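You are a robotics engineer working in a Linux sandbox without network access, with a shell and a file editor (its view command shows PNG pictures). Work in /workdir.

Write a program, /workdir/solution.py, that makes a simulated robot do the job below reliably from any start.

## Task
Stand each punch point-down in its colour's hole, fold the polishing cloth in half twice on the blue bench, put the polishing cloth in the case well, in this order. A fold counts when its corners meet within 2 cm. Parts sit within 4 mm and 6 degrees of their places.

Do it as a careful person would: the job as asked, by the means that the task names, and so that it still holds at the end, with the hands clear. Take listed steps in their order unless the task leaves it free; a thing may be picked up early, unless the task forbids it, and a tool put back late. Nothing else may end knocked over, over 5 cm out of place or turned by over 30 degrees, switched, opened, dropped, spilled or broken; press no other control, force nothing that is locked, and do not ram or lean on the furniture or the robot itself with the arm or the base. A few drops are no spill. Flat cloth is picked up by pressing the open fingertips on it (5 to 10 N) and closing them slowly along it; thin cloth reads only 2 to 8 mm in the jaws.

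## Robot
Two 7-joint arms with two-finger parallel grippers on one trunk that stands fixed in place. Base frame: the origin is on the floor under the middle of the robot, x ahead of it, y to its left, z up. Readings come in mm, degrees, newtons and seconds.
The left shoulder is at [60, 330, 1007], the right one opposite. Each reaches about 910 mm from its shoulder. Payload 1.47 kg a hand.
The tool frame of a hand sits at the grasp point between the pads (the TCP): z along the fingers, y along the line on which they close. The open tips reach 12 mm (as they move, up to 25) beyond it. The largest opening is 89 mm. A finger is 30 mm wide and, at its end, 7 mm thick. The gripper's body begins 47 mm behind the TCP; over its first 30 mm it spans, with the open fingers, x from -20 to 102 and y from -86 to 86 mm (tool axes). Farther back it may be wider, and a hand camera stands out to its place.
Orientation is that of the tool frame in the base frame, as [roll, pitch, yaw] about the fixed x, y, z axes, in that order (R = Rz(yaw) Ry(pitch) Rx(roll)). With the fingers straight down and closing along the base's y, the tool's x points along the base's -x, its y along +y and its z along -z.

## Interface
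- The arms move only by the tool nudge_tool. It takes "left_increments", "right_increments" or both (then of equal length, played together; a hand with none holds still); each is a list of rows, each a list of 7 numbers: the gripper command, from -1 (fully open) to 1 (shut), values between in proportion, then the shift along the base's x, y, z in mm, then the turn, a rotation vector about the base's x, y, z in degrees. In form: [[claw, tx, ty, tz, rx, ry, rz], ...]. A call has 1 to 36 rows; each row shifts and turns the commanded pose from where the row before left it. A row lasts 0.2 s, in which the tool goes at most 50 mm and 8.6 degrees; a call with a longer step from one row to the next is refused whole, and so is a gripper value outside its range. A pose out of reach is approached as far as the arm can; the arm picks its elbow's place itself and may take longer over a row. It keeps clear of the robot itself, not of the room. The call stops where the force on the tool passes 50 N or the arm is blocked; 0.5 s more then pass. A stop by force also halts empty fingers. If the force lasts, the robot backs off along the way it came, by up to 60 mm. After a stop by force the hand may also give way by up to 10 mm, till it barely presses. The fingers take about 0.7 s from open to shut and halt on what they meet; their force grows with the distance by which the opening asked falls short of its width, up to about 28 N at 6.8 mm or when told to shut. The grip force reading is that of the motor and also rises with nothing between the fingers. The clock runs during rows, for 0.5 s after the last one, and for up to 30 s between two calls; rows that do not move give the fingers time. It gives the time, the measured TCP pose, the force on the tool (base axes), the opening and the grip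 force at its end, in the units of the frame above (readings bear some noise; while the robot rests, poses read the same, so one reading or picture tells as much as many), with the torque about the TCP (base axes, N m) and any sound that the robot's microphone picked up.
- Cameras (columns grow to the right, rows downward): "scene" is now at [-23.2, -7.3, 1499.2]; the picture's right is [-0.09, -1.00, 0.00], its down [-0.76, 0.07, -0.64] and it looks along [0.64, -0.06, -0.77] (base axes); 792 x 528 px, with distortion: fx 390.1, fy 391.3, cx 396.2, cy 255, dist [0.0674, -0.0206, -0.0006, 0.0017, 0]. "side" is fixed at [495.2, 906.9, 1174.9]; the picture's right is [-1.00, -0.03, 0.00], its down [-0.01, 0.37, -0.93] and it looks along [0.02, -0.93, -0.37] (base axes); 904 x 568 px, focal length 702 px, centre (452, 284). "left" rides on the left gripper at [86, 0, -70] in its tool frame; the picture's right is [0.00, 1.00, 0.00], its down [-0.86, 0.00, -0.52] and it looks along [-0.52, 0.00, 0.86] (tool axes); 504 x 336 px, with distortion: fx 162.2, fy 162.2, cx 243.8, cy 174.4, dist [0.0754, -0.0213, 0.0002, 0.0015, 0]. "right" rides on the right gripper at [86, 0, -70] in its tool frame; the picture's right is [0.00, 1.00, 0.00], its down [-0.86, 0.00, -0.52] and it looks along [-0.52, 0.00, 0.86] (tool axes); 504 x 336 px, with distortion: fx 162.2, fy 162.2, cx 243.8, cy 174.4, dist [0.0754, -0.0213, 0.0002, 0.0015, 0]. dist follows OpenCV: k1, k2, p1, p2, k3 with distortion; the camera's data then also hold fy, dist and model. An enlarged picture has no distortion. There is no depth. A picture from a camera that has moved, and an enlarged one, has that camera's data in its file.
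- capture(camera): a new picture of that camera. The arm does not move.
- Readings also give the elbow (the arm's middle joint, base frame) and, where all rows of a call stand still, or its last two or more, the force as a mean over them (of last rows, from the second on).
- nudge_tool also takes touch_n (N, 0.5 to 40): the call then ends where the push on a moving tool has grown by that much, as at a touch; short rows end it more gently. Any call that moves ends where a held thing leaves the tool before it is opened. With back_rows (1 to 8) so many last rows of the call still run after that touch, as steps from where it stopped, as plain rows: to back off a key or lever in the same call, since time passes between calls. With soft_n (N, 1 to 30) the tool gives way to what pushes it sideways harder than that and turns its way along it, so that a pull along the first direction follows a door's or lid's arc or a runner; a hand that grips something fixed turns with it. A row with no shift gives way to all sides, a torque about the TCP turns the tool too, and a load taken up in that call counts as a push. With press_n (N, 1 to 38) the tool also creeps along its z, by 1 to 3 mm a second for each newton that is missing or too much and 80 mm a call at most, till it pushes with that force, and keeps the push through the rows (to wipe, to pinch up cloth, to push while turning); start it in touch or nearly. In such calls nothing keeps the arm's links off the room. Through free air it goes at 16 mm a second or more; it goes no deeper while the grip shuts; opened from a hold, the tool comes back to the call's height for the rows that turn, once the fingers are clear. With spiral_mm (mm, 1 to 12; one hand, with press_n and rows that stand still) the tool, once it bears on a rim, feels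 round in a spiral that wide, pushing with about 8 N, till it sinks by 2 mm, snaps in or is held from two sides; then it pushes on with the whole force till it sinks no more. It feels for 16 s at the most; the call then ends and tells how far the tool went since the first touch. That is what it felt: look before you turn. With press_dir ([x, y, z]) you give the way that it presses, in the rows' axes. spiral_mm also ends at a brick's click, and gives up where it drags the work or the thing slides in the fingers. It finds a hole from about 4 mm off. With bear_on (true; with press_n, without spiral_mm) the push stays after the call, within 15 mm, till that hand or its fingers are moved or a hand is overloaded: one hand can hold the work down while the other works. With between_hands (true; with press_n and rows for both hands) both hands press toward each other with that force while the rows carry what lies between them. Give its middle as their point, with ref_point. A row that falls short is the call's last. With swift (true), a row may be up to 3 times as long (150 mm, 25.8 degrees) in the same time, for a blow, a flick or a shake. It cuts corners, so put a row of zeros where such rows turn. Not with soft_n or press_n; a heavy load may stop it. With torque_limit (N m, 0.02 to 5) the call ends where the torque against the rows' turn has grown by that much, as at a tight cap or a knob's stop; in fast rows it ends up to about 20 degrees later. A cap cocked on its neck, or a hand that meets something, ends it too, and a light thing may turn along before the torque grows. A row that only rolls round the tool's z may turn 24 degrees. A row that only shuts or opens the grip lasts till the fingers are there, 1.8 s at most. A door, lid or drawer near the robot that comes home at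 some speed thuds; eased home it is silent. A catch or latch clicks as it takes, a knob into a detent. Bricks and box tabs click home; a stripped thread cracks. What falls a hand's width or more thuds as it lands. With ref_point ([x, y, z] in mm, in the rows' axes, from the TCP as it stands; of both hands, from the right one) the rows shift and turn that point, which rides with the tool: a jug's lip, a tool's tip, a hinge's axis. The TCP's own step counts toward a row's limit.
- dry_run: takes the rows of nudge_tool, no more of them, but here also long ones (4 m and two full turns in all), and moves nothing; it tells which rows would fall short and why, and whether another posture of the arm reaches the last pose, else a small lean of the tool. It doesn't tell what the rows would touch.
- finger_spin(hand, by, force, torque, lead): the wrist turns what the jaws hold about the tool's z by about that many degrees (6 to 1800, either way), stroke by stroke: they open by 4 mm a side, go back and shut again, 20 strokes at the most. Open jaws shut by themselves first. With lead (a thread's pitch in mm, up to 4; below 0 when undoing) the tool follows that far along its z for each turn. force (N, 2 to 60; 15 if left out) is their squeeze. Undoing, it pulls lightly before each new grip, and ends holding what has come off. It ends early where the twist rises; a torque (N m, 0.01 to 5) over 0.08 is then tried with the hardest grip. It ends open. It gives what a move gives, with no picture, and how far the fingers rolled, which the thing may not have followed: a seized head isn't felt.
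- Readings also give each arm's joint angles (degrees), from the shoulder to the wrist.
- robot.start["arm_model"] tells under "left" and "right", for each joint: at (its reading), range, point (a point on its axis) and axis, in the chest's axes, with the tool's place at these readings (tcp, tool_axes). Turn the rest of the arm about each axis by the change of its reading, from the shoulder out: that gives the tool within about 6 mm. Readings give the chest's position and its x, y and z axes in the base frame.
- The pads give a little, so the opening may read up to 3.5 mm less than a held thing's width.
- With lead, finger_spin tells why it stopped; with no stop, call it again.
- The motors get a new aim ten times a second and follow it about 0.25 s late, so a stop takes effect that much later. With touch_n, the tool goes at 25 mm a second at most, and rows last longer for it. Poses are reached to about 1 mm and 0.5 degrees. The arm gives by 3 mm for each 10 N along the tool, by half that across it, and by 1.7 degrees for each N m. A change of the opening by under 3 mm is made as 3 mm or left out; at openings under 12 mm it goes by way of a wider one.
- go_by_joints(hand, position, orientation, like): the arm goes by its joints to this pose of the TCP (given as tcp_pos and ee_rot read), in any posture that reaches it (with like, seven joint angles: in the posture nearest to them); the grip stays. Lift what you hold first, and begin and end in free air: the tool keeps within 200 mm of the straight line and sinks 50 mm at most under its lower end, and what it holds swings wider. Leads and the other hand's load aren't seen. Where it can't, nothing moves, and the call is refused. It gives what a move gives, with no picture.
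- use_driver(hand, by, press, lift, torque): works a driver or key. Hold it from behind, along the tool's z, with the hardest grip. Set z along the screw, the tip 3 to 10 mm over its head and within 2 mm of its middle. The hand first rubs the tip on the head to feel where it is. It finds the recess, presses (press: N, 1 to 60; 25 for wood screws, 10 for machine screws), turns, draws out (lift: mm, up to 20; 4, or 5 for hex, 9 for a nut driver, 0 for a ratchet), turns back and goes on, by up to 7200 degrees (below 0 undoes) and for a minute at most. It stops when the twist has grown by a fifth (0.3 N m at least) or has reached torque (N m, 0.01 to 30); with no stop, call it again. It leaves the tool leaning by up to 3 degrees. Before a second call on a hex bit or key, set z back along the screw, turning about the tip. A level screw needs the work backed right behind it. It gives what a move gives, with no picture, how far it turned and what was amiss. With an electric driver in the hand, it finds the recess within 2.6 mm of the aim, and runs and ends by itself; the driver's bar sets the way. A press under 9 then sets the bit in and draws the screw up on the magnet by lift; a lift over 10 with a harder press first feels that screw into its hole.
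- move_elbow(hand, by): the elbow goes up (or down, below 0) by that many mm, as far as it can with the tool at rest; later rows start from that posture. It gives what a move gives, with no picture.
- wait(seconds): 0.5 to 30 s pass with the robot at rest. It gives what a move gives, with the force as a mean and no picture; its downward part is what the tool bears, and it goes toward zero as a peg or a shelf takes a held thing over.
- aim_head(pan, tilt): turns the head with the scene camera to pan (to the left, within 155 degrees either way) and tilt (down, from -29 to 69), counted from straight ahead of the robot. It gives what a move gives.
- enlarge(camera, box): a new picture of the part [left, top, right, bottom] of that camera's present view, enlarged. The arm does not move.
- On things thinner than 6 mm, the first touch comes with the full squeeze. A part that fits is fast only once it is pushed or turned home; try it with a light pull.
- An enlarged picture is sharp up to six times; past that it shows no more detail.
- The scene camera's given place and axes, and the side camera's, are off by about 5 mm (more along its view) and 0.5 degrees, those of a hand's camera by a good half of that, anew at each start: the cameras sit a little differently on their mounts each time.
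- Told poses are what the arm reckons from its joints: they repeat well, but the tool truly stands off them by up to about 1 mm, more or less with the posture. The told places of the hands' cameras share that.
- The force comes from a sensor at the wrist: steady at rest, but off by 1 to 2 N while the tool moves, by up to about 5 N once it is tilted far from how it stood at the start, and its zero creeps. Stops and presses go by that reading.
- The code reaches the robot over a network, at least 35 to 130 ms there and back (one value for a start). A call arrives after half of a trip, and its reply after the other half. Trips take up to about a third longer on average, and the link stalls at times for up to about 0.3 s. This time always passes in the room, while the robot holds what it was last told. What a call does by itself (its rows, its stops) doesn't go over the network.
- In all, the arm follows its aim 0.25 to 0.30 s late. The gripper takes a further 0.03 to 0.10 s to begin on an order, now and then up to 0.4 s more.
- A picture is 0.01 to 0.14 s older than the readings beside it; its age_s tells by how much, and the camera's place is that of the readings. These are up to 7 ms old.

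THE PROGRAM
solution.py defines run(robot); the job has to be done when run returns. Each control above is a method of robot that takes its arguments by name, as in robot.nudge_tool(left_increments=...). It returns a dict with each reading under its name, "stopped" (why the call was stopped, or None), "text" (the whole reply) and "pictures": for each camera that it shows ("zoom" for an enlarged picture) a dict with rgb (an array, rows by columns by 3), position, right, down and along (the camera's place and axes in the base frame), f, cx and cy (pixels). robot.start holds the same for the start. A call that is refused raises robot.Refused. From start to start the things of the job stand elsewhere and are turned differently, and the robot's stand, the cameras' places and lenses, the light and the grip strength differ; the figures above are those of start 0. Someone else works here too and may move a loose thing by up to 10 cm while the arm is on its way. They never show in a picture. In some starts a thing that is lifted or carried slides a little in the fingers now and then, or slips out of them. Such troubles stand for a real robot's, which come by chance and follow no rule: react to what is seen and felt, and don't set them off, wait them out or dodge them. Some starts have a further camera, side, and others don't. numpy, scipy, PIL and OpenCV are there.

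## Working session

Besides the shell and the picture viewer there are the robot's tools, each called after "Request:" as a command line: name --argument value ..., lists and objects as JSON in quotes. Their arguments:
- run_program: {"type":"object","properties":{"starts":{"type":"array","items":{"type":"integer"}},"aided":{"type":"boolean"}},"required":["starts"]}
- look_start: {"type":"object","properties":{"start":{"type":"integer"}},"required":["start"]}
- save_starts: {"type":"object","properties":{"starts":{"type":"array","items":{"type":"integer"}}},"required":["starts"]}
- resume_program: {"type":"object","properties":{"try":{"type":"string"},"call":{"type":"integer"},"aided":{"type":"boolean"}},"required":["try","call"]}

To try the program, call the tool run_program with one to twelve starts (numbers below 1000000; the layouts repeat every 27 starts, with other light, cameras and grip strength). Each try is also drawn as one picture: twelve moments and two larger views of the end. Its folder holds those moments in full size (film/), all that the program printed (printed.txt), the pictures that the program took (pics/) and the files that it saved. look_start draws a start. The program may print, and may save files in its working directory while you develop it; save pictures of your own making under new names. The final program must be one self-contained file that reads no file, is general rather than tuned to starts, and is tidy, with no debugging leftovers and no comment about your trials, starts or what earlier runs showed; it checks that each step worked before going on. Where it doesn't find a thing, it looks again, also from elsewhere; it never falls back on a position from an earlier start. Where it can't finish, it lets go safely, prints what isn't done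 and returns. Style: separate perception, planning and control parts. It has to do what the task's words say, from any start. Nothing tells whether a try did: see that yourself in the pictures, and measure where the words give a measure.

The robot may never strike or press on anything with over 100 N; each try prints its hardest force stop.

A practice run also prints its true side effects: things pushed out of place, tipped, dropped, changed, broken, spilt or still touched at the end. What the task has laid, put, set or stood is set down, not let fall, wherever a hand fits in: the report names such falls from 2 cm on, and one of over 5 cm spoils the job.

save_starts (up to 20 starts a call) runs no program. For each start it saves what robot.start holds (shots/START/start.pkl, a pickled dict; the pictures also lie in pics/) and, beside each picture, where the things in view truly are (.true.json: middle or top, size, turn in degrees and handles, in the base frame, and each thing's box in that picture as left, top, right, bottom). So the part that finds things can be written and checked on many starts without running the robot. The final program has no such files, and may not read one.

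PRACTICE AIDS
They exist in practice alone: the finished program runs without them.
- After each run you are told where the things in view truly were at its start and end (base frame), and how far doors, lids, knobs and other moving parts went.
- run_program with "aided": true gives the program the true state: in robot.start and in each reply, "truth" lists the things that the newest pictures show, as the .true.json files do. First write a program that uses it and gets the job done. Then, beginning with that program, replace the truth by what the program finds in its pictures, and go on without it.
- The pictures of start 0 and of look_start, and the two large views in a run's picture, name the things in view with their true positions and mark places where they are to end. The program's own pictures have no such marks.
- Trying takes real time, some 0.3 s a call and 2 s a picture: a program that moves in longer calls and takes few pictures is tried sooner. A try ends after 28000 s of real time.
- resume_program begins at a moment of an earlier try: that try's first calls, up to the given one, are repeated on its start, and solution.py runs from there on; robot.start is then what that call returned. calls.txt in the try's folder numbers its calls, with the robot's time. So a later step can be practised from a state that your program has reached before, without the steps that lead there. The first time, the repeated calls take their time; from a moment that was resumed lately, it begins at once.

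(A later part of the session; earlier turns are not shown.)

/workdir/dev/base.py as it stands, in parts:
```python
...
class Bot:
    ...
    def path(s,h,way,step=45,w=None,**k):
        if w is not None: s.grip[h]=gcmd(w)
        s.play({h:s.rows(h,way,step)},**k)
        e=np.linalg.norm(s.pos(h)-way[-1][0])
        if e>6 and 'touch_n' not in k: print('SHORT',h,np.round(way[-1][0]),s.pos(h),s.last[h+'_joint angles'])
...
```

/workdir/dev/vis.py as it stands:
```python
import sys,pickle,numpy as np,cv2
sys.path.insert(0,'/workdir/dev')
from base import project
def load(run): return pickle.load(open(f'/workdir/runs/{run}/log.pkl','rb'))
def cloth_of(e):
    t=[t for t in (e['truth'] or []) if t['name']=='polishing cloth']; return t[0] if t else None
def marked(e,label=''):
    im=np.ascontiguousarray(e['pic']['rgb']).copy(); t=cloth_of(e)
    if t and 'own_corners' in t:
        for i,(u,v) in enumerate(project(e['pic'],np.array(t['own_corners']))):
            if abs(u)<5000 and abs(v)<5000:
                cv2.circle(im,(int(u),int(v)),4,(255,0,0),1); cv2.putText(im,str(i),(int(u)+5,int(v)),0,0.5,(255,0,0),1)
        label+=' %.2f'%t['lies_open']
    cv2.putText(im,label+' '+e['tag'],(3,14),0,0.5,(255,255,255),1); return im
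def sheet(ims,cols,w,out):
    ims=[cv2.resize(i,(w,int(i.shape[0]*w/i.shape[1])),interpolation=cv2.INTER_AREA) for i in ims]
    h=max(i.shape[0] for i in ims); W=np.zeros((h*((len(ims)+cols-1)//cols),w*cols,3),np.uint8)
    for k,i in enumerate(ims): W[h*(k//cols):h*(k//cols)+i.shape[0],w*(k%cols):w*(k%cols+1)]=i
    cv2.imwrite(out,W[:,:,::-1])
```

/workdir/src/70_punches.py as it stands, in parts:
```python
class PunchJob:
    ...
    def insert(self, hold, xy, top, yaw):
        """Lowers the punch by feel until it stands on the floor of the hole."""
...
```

View /workdir/v/a.png

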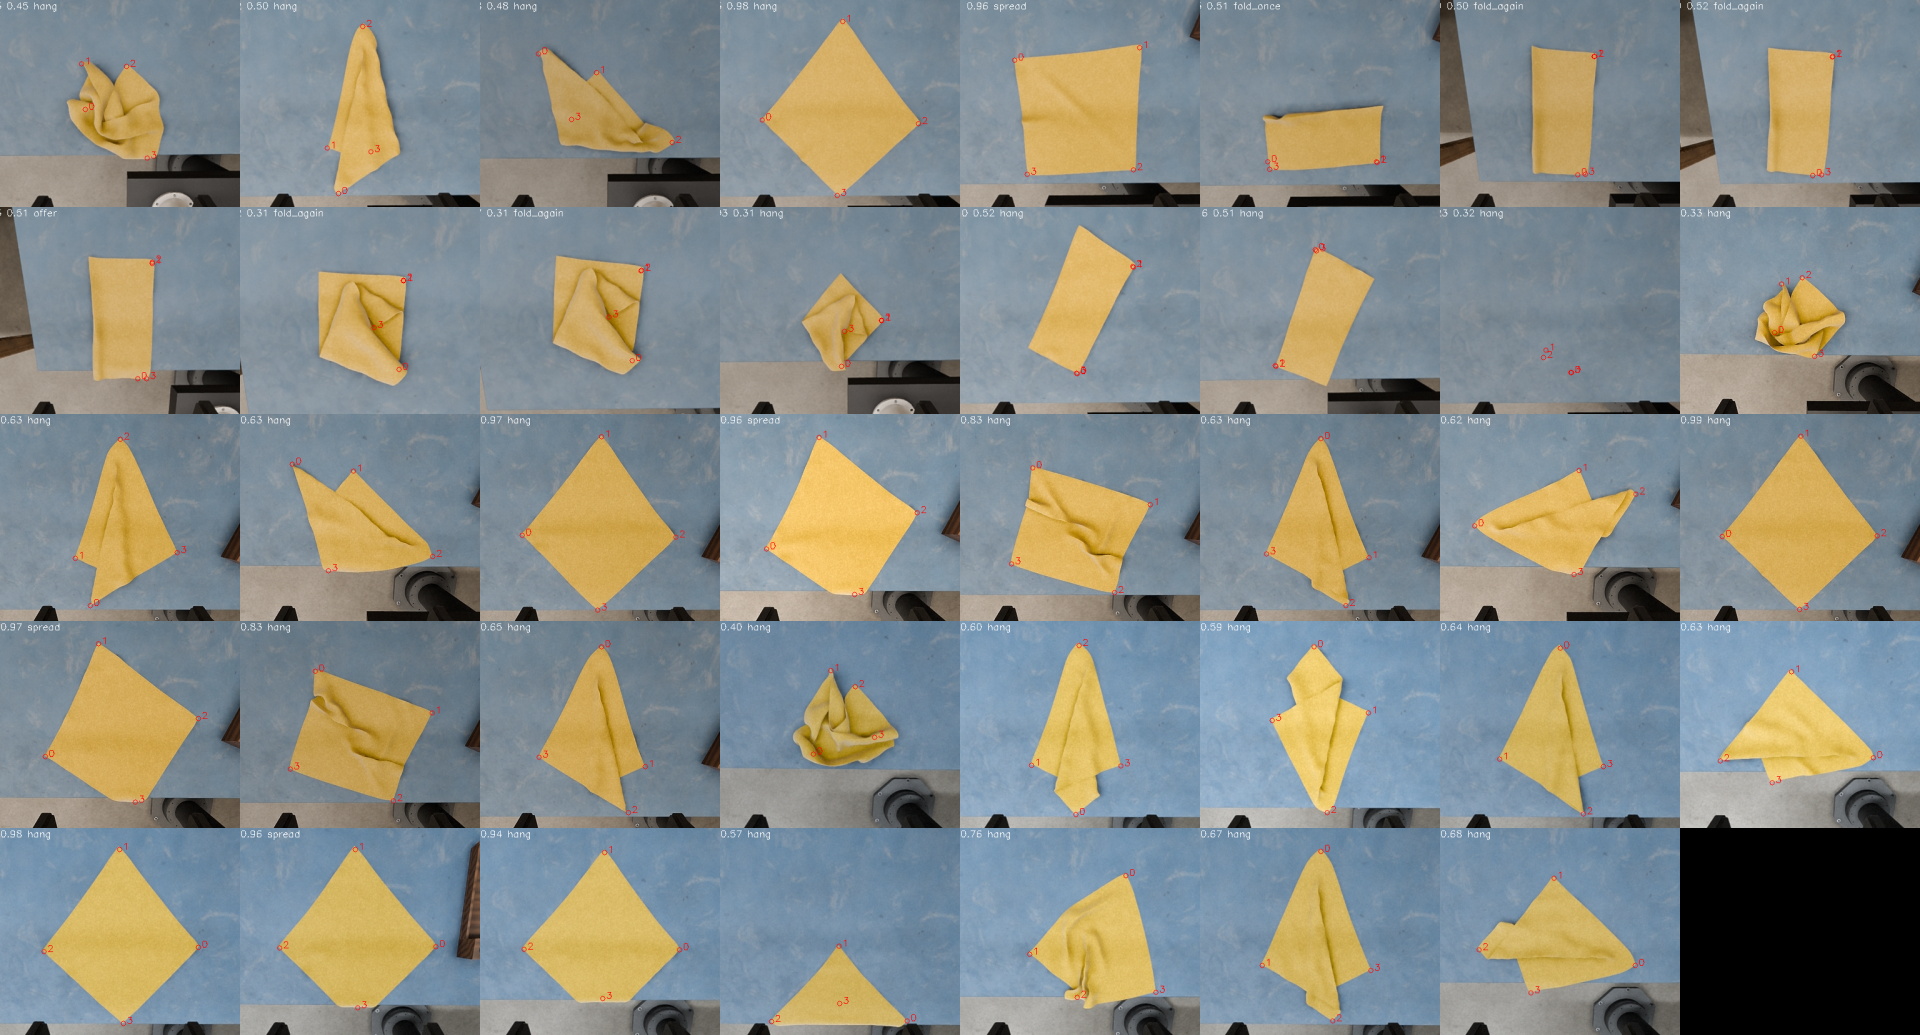

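```bash
cd /workdir; python - <<'E'
import sys; sys.path.insert(0,'/workdir/dev')
from vis import *
L=[e for e in load('027_start11') if e['n'] in(51,63,79,85,92)]+[e for e in load('025_start16') if e['n'] in(32,)]
ims=[np.ascontiguousarray(marked(e,'#%d'%e['n'])[60:300,130:380]) for e in L]
sheet([cv2.resize(i,None,fx=2.5,fy=2.5,interpolation=cv2.INTER_CUBIC) for i in ims],3,600,'/workdir/v/a.png')
E
ls runs/027_start11/film | head -20; sed -n 84,92p runs/027_start11/calls.txt
```

```text
00_0s.png
01_13s.png
02_29s.png
03_52s.png
04_74s.png
05_96s.png
06_116s.png
07_138s.png
08_167s.png
09_210s.png
10_250s.png
11_273s.png
84 170.3 s nudge_tool
85 170.3 s enlarge
86 174.4 s nudge_tool
87 177.4 s nudge_tool
88 181.9 s nudge_tool
89 183.3 s nudge_tool
90 184.3 s nudge_tool
91 188.1 s nudge_tool
92 188.2 s enlarge
```

View /workdir/v/a.png

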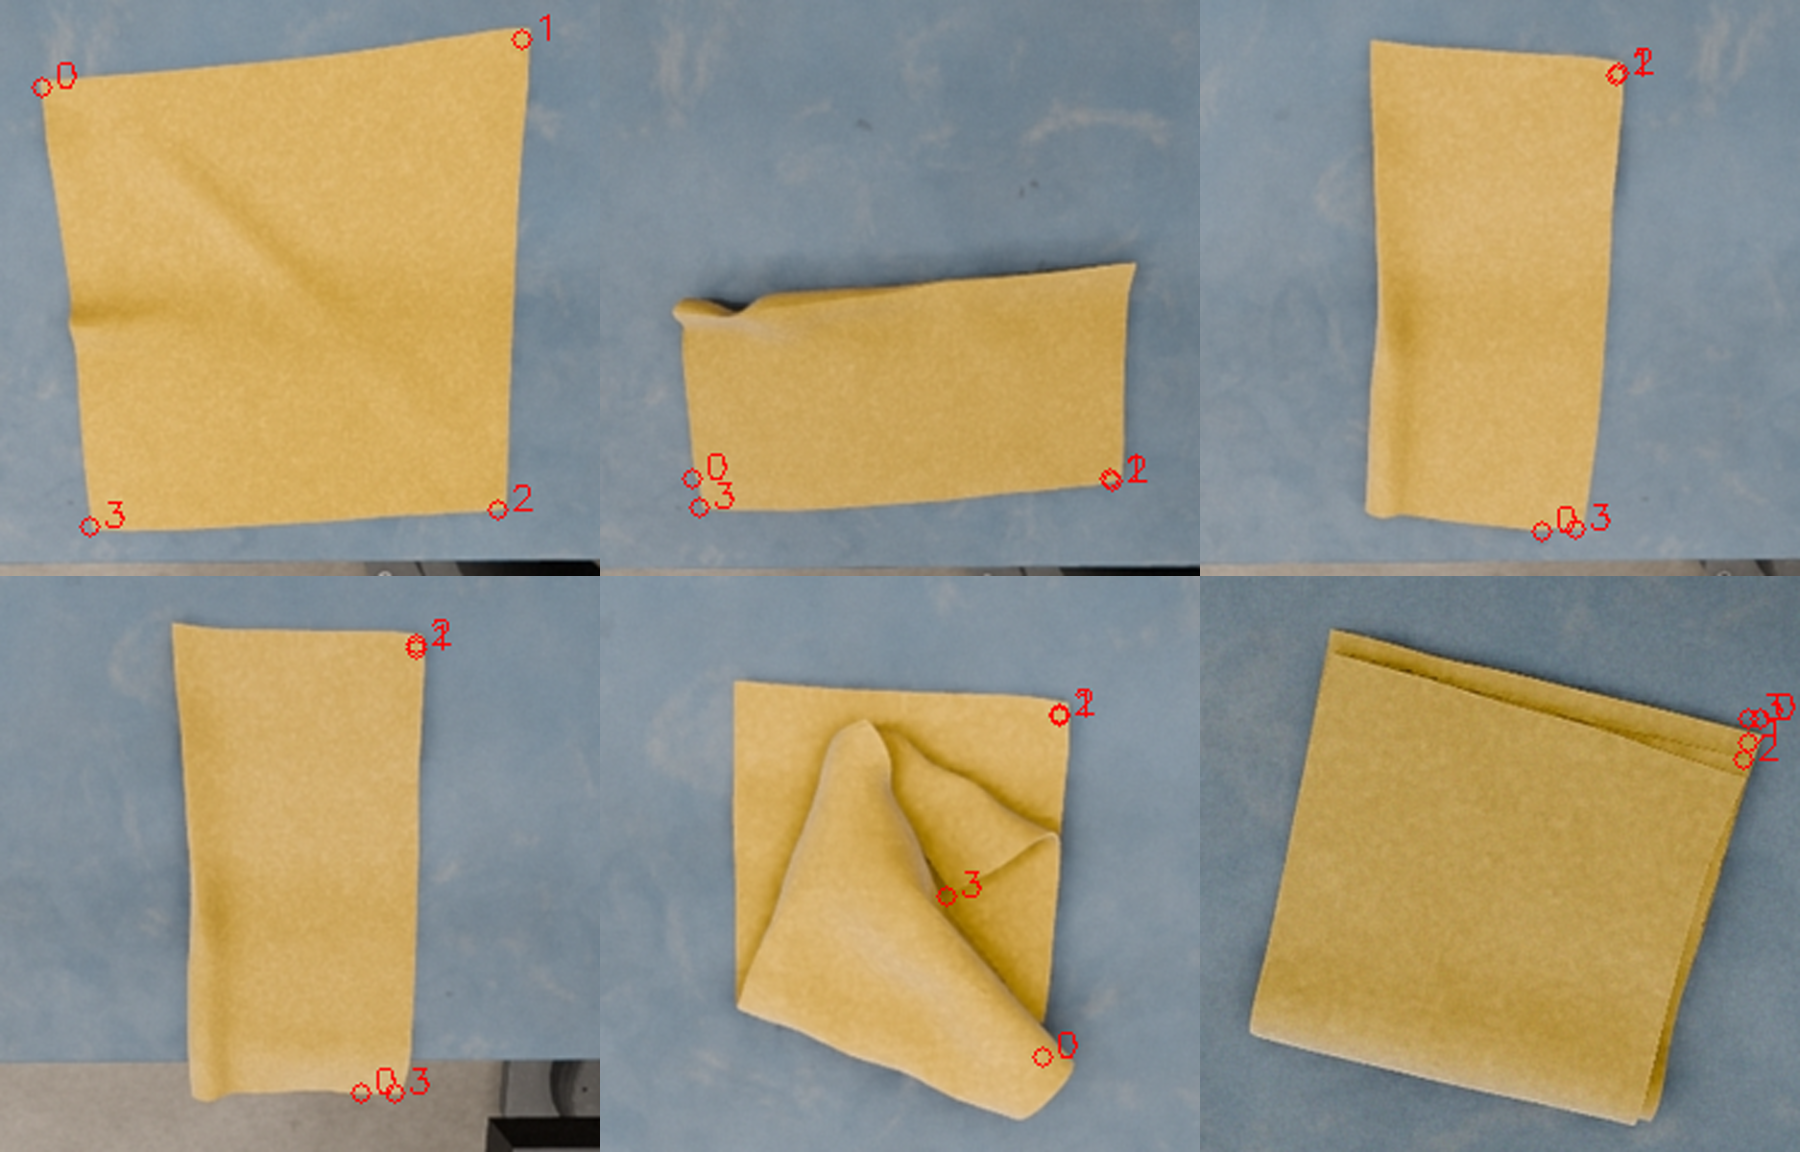

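```bash
cd /workdir && ls src dev && wc -l src/*.py && cat src/10_geometry.py src/20_camera.py
```

```text
dev:
base.py
c2.py
c3.py
c4.py
c5.py
c6.py
c7.py
c8.py
c9.py
ch.py
cl.py
e1.py
e10.py
e11.py
e12.py
e2.py
e3.py
e4.py
e5.py
e6.py
e7.py
e8.py
e9.py
f1.py
f2.py
f3.py
head.py
k1.py
lib.py
m.py
p1.py
p2.py
show.py
t_case.py
t_corner.py
t_plan.py
t_rack.py
t_scene.py
vis.py

src:
10_geometry.py
20_camera.py
25_case_seen.py
30_cloth_seen.py
50_plan_reach.py
52_plan_punch.py
54_plan_cloth.py
60_rig.py
62_bench.py
70_punches.py
72_handling.py
74_cloth.py
  151 src/10_geometry.py
  111 src/20_camera.py
  161 src/25_case_seen.py
  104 src/30_cloth_seen.py
   62 src/50_plan_reach.py
   75 src/52_plan_punch.py
  166 src/54_plan_cloth.py
  129 src/60_rig.py
  119 src/62_bench.py
  112 src/70_punches.py
   68 src/72_handling.py
  107 src/74_cloth.py
 1365 total
"""Punches into their holes, then the polishing cloth folded twice and laid in the case well.

Units are mm, degrees and newtons; places are in the robot's base frame.
The file has four parts: geometry, perception, planning and control.
"""
from collections import namedtuple
from copy import copy
from itertools import combinations, product

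import cv2
import numpy as np
from scipy import ndimage, optimize
from scipy.sparse.csgraph import dijkstra
from scipy.spatial.transform import Rotation

LEFT, RIGHT = "left", "right"
SHOULDER = {LEFT: np.array([60.0, 330.0, 1007.0]), RIGHT: np.array([60.0, -330.0, 1007.0])}
OPEN = 89.0                 # widest opening of the jaws
TIP = 25.0                  # the shut fingertips stand this far beyond the TCP
CAMERA_IN_TOOL = np.array([86.0, 0.0, -70.0])
CAMERA_AXIS = np.array([-0.517, 0.0, 0.856])
DOWN = [0.0, 0.0, -1.0]

BENCH_Z = 740.0
CLOTH_SIDE = 295.0

COLOURS = ("white", "yellow", "orange", "red", "pink", "purple", "blue", "green", "black")
PUNCH_LENGTH = {colour: 112.0 + 4 * i for i, colour in enumerate(COLOURS)}
PUNCH_RADIUS = 6.0
HEAD_RADIUS = 4.9           # of the flat on the head
SLEEVE = (9.0, 45.0)        # the coloured grip runs between these distances from the head
PITCH = 31.0                # spacing of the holes, in the case and in the rack
HOLE_TOP = BENCH_Z + 62
HOLE_FLOOR = BENCH_Z + 6    # also the floor of the case well
WELL_RIM = BENCH_Z + 32


# ----------------------------------------------------------------------------------------------
# Geometry
# ----------------------------------------------------------------------------------------------

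Pose = namedtuple("Pose", "p R")


def unit(angle):
    return np.array([np.cos(np.radians(angle)), np.sin(np.radians(angle))])


def bearing(v):
    return float(np.degrees(np.arctan2(v[1], v[0])))


def wrap(angle, period=360.0):
    return (angle + period / 2) % period - period / 2


def nearest(angle, to, period):
    """The angle, changed by whole periods so that it lies closest to `to`."""
    return to + wrap(angle - to, period)


def length(v):
    return float(np.linalg.norm(v))


def at_height(xy, z):
    xy = np.asarray(xy, float)[..., :2]
    return np.concatenate([xy, np.broadcast_to(z, xy.shape[:-1])[..., None]], -1)


def circle(centre, radius, z, count=8):
    return at_height(np.asarray(centre)[:2] + radius * unit(np.arange(count) * 360 / count).T, z)


def turn(axis, angle):
    return Rotation.from_euler(axis, angle, degrees=True).as_matrix()


def pointing_down(yaw, pitch=0.0, roll=0.0):
    """Tool axes with the camera side toward `yaw`; the fingers lean toward that side by `pitch`
    and toward yaw + 90 by `roll`."""
    return turn("z", yaw) @ turn("x", roll) @ turn("y", -pitch) @ np.diag([1.0, -1.0, -1.0])


def yaw_of(R):
    return float(np.degrees(np.arctan2(R[0, 1], -R[1, 1])))


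def lean_of(R):
    return float(np.degrees(np.arccos(np.clip(-R[2, 2], -1, 1))))


def azimuth(hand, point):
    return bearing(np.asarray(point)[:2] - SHOULDER[hand][:2])


def tip_pose(xy, height, R):
    """The pose that puts the shut fingertips at xy, `height` above the bench."""
    return Pose(at_height(xy, BENCH_Z + height) - TIP * R[:, 2], R)


def tip_of(pose):
    return pose.p + TIP * pose.R[:, 2]


def tip_reach(opening):
    """How far the fingertips stand beyond the TCP at this opening; they swing on 55 mm links."""
    return np.sqrt(55.0 ** 2 - (opening / 2 - 9.0) ** 2) - 30.0


class Case:
    """The gift case. Its own x runs along the holes from white to black; the well lies toward -y."""

    HALF_LENGTH, BAR_HALF_WIDTH, WELL_MIDDLE, WELL_FRONT = 148.0, 22.0, -113.0, -210.0
    RING = (7.7, 12.6)

    def __init__(self, middle, angle):
        self.middle, self.angle = np.asarray(middle, float), float(angle)
        self.axes = np.array([unit(angle), unit(angle + 90)])

    def place(self, local):
        return self.middle + np.asarray(local, float) @ self.axes

    def local(self, xy):
        return (np.asarray(xy, float)[..., :2] - self.middle) @ self.axes.T

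    def hole(self, colour):
        return self.place([(COLOURS.index(colour) - 4) * PITCH, 0])

    @property
    def well(self):
        return self.place([0, self.WELL_MIDDLE])

    @property
    def corners(self):
        x, back, front = self.HALF_LENGTH, self.BAR_HALF_WIDTH, self.WELL_FRONT
        return self.place([[x, back], [-x, back], [-x, front], [x, front]])

    @property
    def bar(self):
        """Corners of the raised bar that has the holes."""
        return self.place(np.array([[1, 1], [-1, 1], [-1, -1], [1, -1]]) * [self.HALF_LENGTH, self.BAR_HALF_WIDTH])

    @property
    def left_end(self):
        return float(self.corners[:, 1].max())


def head_height(colour):
    """Height of the head of a punch that stands in a hole."""
    return HOLE_FLOOR + PUNCH_LENGTH[colour]
# ----------------------------------------------------------------------------------------------
# Perception: pictures in, places out
# ----------------------------------------------------------------------------------------------

class Picture:
    """A picture with its camera."""

    def __init__(self, data):
        self.rgb = np.asarray(data["rgb"], np.float32)
        self.position = np.array(data["position"], float)
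        self.axes = np.array([data["right"], data["down"], data["along"]], float)
        self.focal = np.array([data["f"], data.get("fy") or data["f"]], float)
        self.centre = np.array([data["cx"], data["cy"]], float)
        self.dist = data.get("dist")
        self.size = np.array(self.rgb.shape[1::-1])

    def project(self, points):
        local = (np.asarray(points, float) - self.position) @ self.axes.T
        depth = np.maximum(local[..., 2], 1e-3)
        x, y = local[..., 0] / depth, local[..., 1] / depth
        if self.dist is not None:
            k1, k2, p1, p2, k3 = self.dist
            r = np.minimum(x * x + y * y, 4.0)
            gain = 1 + k1 * r + k2 * r ** 2 + k3 * r ** 3
            x, y = (x * gain + 2 * p1 * x * y + p2 * (r + 2 * x * x),
                    y * gain + p1 * (r + 2 * y * y) + 2 * p2 * x * y)
        return np.stack([x, y], -1) * self.focal + self.centre

    def meet(self, seen_at, other):
        """Where the rays to these points end on their level if the camera truly stands like `other`."""
        rays = (seen_at - self.position) @ self.axes.T @ other.axes
        return other.position + rays * ((seen_at[..., 2] - other.position[2]) / rays[..., 2])[..., None]

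    def frame(self, points):
        """The smallest box of the picture's shape that holds the points."""
        uv = self.project(points)
        low, high = uv.min(0), uv.max(0)
        half = self.size / 2 * np.clip(((high - low) / self.size).max(), 1 / 6, 1)
        middle = np.clip((low + high) / 2, half, self.size - half)
        return [*(middle - half), *(middle + half)]

    def shifted(self, error):
        """The same picture, its camera moved (mm) and turned (degrees) along its own axes."""
        other = copy(self)
        other.position = self.position + error[:3] @ self.axes
        other.axes = self.axes @ Rotation.from_rotvec(error[3:] @ self.axes, degrees=True).as_matrix().T
        return other

    def sample(self, points):
        """Colours at a grid of points in space; black outside the picture."""
        uv = np.clip(self.project(points), -9, 9999).astype(np.float32)
        return cv2.remap(self.rgb, uv[..., 0], uv[..., 1], cv2.INTER_LINEAR)


class TopView:
    """A picture redrawn on a level plane: rows run along x, columns along y."""

    def __init__(self, picture, centre, half, z, cell=1.0):
        count = int(2 * half / cell)
        self.cell = cell
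        self.origin = np.asarray(centre, float)[:2] - (count - 1) * cell / 2
        self.xy = self.origin + cell * np.stack(np.indices((count, count)), -1)
        self.rgb = picture.sample(at_height(self.xy, z))

    def inside(self, points):
        """Mask of the convex patch that the points span."""
        cells = np.int32(np.round((points - self.origin) / self.cell))[:, ::-1]
        return cv2.fillConvexPoly(np.zeros(self.rgb.shape[:2], np.uint8), cv2.convexHull(cells.copy()), 1) > 0

    def contour(self, mask):
        """Counter-clockwise outline of the largest patch in the mask, or None."""
        found, _ = cv2.findContours(mask.astype(np.uint8), cv2.RETR_EXTERNAL, cv2.CHAIN_APPROX_NONE)
        if not found:
            return None
        points = self.origin + self.cell * max(found, key=cv2.contourArea)[:, 0, ::-1]
        return points if cv2.contourArea(points.astype(np.float32), True) > 0 else points[::-1]


def best_match(view, image, pattern, angles, measure=cv2.TM_CCOEFF_NORMED):
    """(likeness, middle, angle) of the place where an image drawn on the view looks most like the pattern."""
    count = len(image)
    best = (-np.inf, None, None)
    for angle in angles:
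        spin = cv2.getRotationMatrix2D(((count - 1) / 2,) * 2, float(angle), 1.0)
        turned = cv2.warpAffine(image, spin, (count, count), flags=cv2.WARP_INVERSE_MAP | cv2.INTER_LINEAR)
        _, likeness, _, corner = cv2.minMaxLoc(cv2.matchTemplate(turned, pattern, measure))
        if likeness > best[0]:
            column, row = spin @ [corner[0] + (pattern.shape[1] - 1) / 2, corner[1] + (pattern.shape[0] - 1) / 2, 1]
            best = (likeness, view.origin + view.cell * np.array([row, column]), float(angle))
    return best


def pattern_grid(half_length, half_width, cell):
    rows, columns = (np.arange(-int(half / cell), int(half / cell) + 1) * cell for half in (half_length, half_width))
    return np.stack(np.meshgrid(rows, columns, indexing="ij"), -1)


def edge_strength(picture, points, normals):
    """0 to 1 for each set of points: how plainly the colour changes across them."""
    inside, outside = (np.sqrt(picture.sample(points + side * normals) + 12) for side in (-1, 1))
    return np.tanh(np.linalg.norm(inside - outside, axis=-1) / 2).mean(-1)


def snap(picture, points, normals, reach):
    """(strength, shift): the level shift, within reach, that lays a model's edges on the picture's."""
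    shift = np.zeros(3)
    for half, step in ((reach, 0.5), (0.6, 0.1)):
        shifts = shift + at_height(pattern_grid(half, half, step).reshape(-1, 2), 0)
        strength = edge_strength(picture, points + shifts[:, None], normals)
        shift = shifts[np.argmax(strength)]
    return float(strength.max()), shift[:2]
```

```bash
cd /workdir && cat src/30_cloth_seen.py src/54_plan_cloth.py
```

```text
def is_cloth(rgb):
    r, g, b = np.moveaxis(cv2.GaussianBlur(rgb, (0, 0), 0.7), -1, 0)
    return (g - b > 0.25 * g + 4) & (g > 0.62 * r)


Corner = namedtuple("Corner", "point inward index doubt")
Box = namedtuple("Box", "centre angle size")


class Outline:
    """The cloth's silhouette on the bench, as counter-clockwise points 1 mm apart."""

    def __init__(self, contour):
        smooth = ndimage.gaussian_filter1d(contour, 1.2, axis=0, mode="wrap")
        closed = np.vstack([smooth, smooth[:1]])
        run = np.r_[0, np.cumsum(np.linalg.norm(np.diff(closed, axis=0), axis=1))]
        steps = np.arange(0, run[-1], 1.0)
        self.points = np.stack([np.interp(steps, run, closed[:, i]) for i in (0, 1)], 1)
        moments = cv2.moments(self.points.astype(np.float32))
        self.area = moments["m00"]
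        self.centre = np.array([moments["m10"], moments["m01"]]) / self.area
        self.corners = self._corners()

    def arc(self, start, stop):
        return self.points.take(np.arange(start, stop), axis=0, mode="wrap")

    def _turning(self, span):
        ahead = np.roll(self.points, -span, 0) - self.points
        behind = self.points - np.roll(self.points, span, 0)
        return wrap(np.degrees(np.arctan2(*ahead.T[::-1]) - np.arctan2(*behind.T[::-1])))

    def _corners(self):
        """Convex bends of the outline. A real corner of the cloth is a crisp right angle with
        straight sides; `doubt` grows as a bend departs from that."""
        fine, medium, coarse = self._turning(8), self._turning(22), self._turning(45)
        strength = fine + medium
        peaks = (strength == ndimage.maximum_filter1d(strength, 41, mode="wrap")) & (medium > 28)
        found = []
        for i in np.flatnonzero(peaks):
            ends = self.arc(i - 25, i + 26)[[0, -1]]
            chord = bearing(ends[1] - ends[0])
            doubt = (0.4 * abs(fine[i] - 82) + 0.4 * abs(medium[i] - 87) + 0.3 * abs(coarse[i] - 89))
            found.append(Corner(self.points[i], chord + 90, int(i), float(doubt)))
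        return found

    def box(self, facing=0.0):
        """The smallest rectangle round the outline, its own x as near to `facing` as can be."""
        centre, size, angle = cv2.minAreaRect(self.points.astype(np.float32))
        quarters = round((facing - angle) / 90)
        return Box(np.array(centre), angle + 90 * quarters, np.roll(size, quarters))

    def extreme(self, direction):
        return self.points[np.argmax(self.points @ unit(direction))]

    def depth(self, point):
        """How far inside the outline the point lies."""
        return cv2.pointPolygonTest(self.points.astype(np.float32), tuple(map(float, point)), True)


def find_cloth(picture, around, half, case):
    """Outline of the cloth on the bench near `around`. What the case covers is left out."""
    view = TopView(picture, around, half, BENCH_Z + 2, cell=max(0.5, half / 400))
    solid = np.r_[at_height(case.corners, BENCH_Z + 2), at_height(case.corners, WELL_RIM),
                  at_height(case.bar, HOLE_TOP)]
    drop = (solid[:, 2:] - BENCH_Z - 2) / (picture.position[2] - solid[:, 2:])
    shadow = solid[:, :2] + drop * (solid[:, :2] - picture.position[:2])
    covered = ndimage.binary_dilation(view.inside(shadow), iterations=int(5 / view.cell))
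    contour = view.contour(ndimage.binary_opening(is_cloth(view.rgb) & ~covered, iterations=2))
    if contour is None or cv2.contourArea(contour.astype(np.float32)) < 0.06 * CLOTH_SIDE ** 2:
        return None
    return Outline(contour)


def is_flat(cloth):
    """Whether the outline is the full square, with no corner tucked in."""
    angle = cloth.box().angle
    corners = np.array([cloth.extreme(angle + 45 + 90 * k) for k in range(4)])
    sides = np.linalg.norm(corners - np.roll(corners, 1, 0), axis=1)
    note("flat?", "%.3f" % (cloth.area / CLOTH_SIDE ** 2), sides)
    return cloth.area > 0.94 * CLOTH_SIDE ** 2 and sides.min() > CLOTH_SIDE - 17


def is_folded(cloth, times):
    """Whether the outline is the trim rectangle of a cloth folded that often. Layers that miss one
    another by 2 cm would widen it by at least 1 cm."""
    size = np.sort(cloth.box().size)
    excess = size - [CLOTH_SIDE / 2, CLOTH_SIDE / times]
    note("folded?", excess, "%.3f" % (cloth.area / size.prod()))
    return -14 < excess.min() and excess.max() < 14 and cloth.area > 0.9 * size.prod()


def middle_line(cloth, angle):
    """(centre, angle, length) of the line that halves the flat cloth, square to about that angle."""
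    left, right = ((cloth.extreme(angle + side * 45) + cloth.extreme(angle + side * 135)) / 2 for side in (1, -1))
    return (left + right) / 2, bearing(left - right) - 90, length(left - right)


def find_bench_edge(picture, around, half):
    """The x of the bench's near edge."""
    view = TopView(picture, around, half, BENCH_Z, cell=half / 150)
    seen = view.rgb.sum(-1) > 0
    blue = ((unlike_bench(view.rgb) < 0.5) & seen).sum(1) / np.maximum(seen.sum(1), 1)
    rise = ndimage.gaussian_filter1d(blue, 3, order=1)
    return float(view.xy[np.argmax(rise), 0, 0]) if blue.max() - blue.min() > 0.4 else None


WRIST_NEAR = 150.0
SHOVE_OPENING = 80.0
PINCH_OPENING = 60.0
PINCH_INSET = 18.0
GRIP_DEPTH = 22.0           # how much of an edge the jaws take
GRIP_GAP = 9.0              # between the fingertips and the bench's edge
FOLD_LANE = 620.0           # the y at which the left hand has room to work level with the bench's edge


def in_reach(hand, pose_at, leans):
    """The first of the leans at which the wrist is neither too far from the shoulder nor too near."""
    for lean in leans:
        pose = pose_at(lean)
        if WRIST_NEAR < stretch(hand, pose) < WRIST_REACH - 8:
            break
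    return pose


LEANS = sorted(range(-30, 56), key=abs)


def leaning(hand, xy, height, R):
    """Shut fingertips at xy, tilted from R along the arm no more than the reach demands."""
    along = turn("z", azimuth(hand, xy))
    return in_reach(hand, lambda lean: tip_pose(xy, height, along @ turn("y", -lean) @ along.T @ R), LEANS)


def pitched(hand, xy, height, yaw):
    """Like `leaning`, but with both fingertips level."""
    return in_reach(hand, lambda pitch: tip_pose(xy, height, pointing_down(yaw, pitch)), LEANS)


def edgewise(hand, heading, lean):
    """Tool axes for holding a sheet by its faces: the fingers lean toward `heading` and the jaws
    close in the upright plane of that heading."""
    side = 1 if hand == LEFT else -1
    return pointing_down(heading + side * 90, 0, -side * lean)


def tip_height(pose, opening):
    """How far the lowest point of the fingers stands above the bench."""
    corners = np.array([[x, side * (opening / 2 + 5), tip_reach(opening)] for x in (-11, 11) for side in (-1, 1)])
    return float((pose.p + corners @ pose.R.T)[:, 2].min() - BENCH_Z)


def with_tips_at(pose, opening, height):
    return Pose(pose.p + [0, 0, height - tip_height(pose, opening)], pose.R)


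def case_points(case):
    """Points on the case's rim and bar, and on the punches in it."""
    def outline(corners, z):
        return at_height(np.concatenate(np.linspace(corners, np.roll(corners, 1, 0), 24)), z)

    return np.r_[outline(case.corners, WELL_RIM), outline(case.bar, HOLE_TOP),
                 punch_points({colour: case.hole(colour) for colour in COLOURS})]


def room(hand, poses, opening, obstacles):
    """The least clearance along the poses; below zero if one is out of reach."""
    return min(clearance(pose, opening, obstacles) if reachable(hand, pose) else -1.0 for pose in poses)


def plan_shove(hand, start, goal, by, obstacles, height=0.0):
    """Poses that slide two fingertips from start to goal while turning by that angle, or None."""
    for swivel in sorted(range(-135, 136, 15), key=abs):
        yaw = azimuth(hand, (start + goal) / 2) + swivel - by / 2
        way = [pitched(hand, start + share * (goal - start), height, yaw + share * by)
               for share in np.linspace(0, 1, 5)]
        if max(lean_of(pose.R) for pose in way) < 32 and room(hand, way, SHOVE_OPENING, obstacles) > 10:
            return way
    return None


def choose_corner(cloth, just_hung):
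    """The bend of the outline that is likeliest to be a free corner. After a hanging, that is the one
    which trailed, and not the one which was under the pin."""
    def doubt(corner):
        ahead = np.cos(np.radians(bearing(corner.point - cloth.centre)))
        return corner.doubt + (12 * ahead + 15 * (ahead > 0.7) if just_hung else 0)

    return min(cloth.corners, key=doubt)


def hang_lane(case):
    return max(case.left_end + 270, 480.0)


def plan_hang(corner, edge, lane, lowest):
    """Poses of a pin on the corner: it pushes the cloth off the bench's edge, sweeps along the edge
    till all of it hangs, and draws it back up over the edge, which irons it out."""
    start, brink = corner.point + 26 * unit(corner.inward), edge + 15
    yaw = 0.5 * wrap(corner.inward - 180)
    places = [np.array([brink, start[1]]) * share + start * (1 - share) for share in (0.5, 1)]
    places += [[brink, y] for y in (lane + 190, lane, max(lane - 190, lowest), lane + 40, lane)]
    places += [[brink + x, lane] for x in (100, 200, 300, 385)]
    return ([leaning(LEFT, start, 0, pointing_down(yaw))]
            + [leaning(LEFT, np.array(xy), 0, pointing_down(-yaw)) for xy in places])


def tent_ways(centre, angle, span, edge):
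    """For each hand, poses that pinch the cloth's middle line, lift it till both halves hang, and lay
    them down together toward `angle`."""
    across = span / 2 * unit(angle + 90)
    back = max(0.0, (centre[0] - abs(across[0]) - edge - 30) / unit(angle)[0])
    stations = [(0, 0), (0, 60), (0, 155), (-back, 150), (5 - back, 125), (80 - back, 55), (130 - back, 16),
                (145 - back, 10)]
    return {hand: [pitched(hand, spot + along * unit(angle), height, angle + 90) for along, height in stations]
            for hand, spot in ((LEFT, centre + across), (RIGHT, centre - across))}


def plan_fold_site(case, edge):
    """Where the flat cloth should lie for the first fold: near enough for the right hand, with room for it."""
    obstacles, half = case_points(case), CLOTH_SIDE / 2
    choices = []
    for angle, x, y in product(range(-45, 1, 15), (135, 155, 175), range(160, 340, 20)):
        centre = np.array([edge + x, case.left_end + y])
        inside = (obstacles[:, :2] - centre) @ np.array([unit(angle), unit(angle + 90)]).T
        if np.abs(inside).max(1).min() > half + 15:
            way = tent_ways(centre, angle, CLOTH_SIDE - 2 * PINCH_INSET, edge)[RIGHT]
            cost = (lean_of(way[0].R) + 0.3 * max(lean_of(pose.R) for pose in way) - 0.1 * angle - 0.05 * x - 0.01 * y
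                    + 3 * max(0, 20 - room(RIGHT, way, PINCH_OPENING, obstacles)))
            choices.append((cost, Box(centre, angle, None)))
    return min(choices, key=lambda choice: choice[0])[1]


def grip_spot(box, edge):
    """Where the fingertips meet on the middle line of cloth that juts over the bench's edge."""
    return box.centre + (edge - GRIP_GAP - box.centre[0]) / unit(box.angle)[0] * unit(box.angle)


def edge_approach(hand, grip, heading):
    return [tip_pose(grip - back * unit(heading), height, edgewise(hand, heading, 45))
            for back, height in ((20, 110), (45, 25), (0, 4))]


def page_turn(strip, grip):
    """Poses that carry the strip's near end, held at `grip`, over onto its far end."""
    span = 2 * (strip.centre - grip) @ unit(strip.angle)
    stations = [(0.02, 40, 35), (0.16, 100, 15), (0.41, 125, 0), (0.7, 100, -8), (0.93, 50, -10), (1.0, 14, -10)]
    return [leaning(LEFT, grip + share * span * unit(strip.angle), height, edgewise(LEFT, strip.angle, lean))
            for share, height, lean in stations]


def lay_way(hand, case, heading, flip):
    """Poses that lower the folded cloth, held by an edge, into the well and lay it toward `heading`."""
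    hanging = CLOTH_SIDE / 2 - GRIP_DEPTH
    end = hanging - CLOTH_SIDE / 4
    stations = [(hanging, 300, 0), (hanging, hanging + 22, 0), (hanging - 12, hanging - 6, 5), (75, 78, 12),
                (22, 32, 15), (0, 16, 15)]
    return [leaning(hand, case.well + (along - end) * unit(heading), height,
                    edgewise(hand, heading, lean) @ turn("z", flip)) for along, height, lean in stations]


def plan_lay(case, edge):
    """(hand, heading, poses) for laying the cloth along the well."""
    obstacles, choices = case_points(case), []
    for hand, heading in product((LEFT, RIGHT), (case.angle, case.angle + 180)):
        way = lay_way(hand, case, heading, 0)
        skew = max(np.degrees(np.arcsin(abs(pose.R[2, 0]))) for pose in way[1:])
        free = min(room(hand, way, 0, obstacles), room(hand, way[-1:], 50, obstacles))
        cost = skew + 3 * max(0, 12 - free) + (3 + max(0, 330 - edge) / 5) * (hand == RIGHT)
        choices.append((cost, hand, heading, way, skew, free))
    return min(choices, key=lambda choice: choice[0])
```

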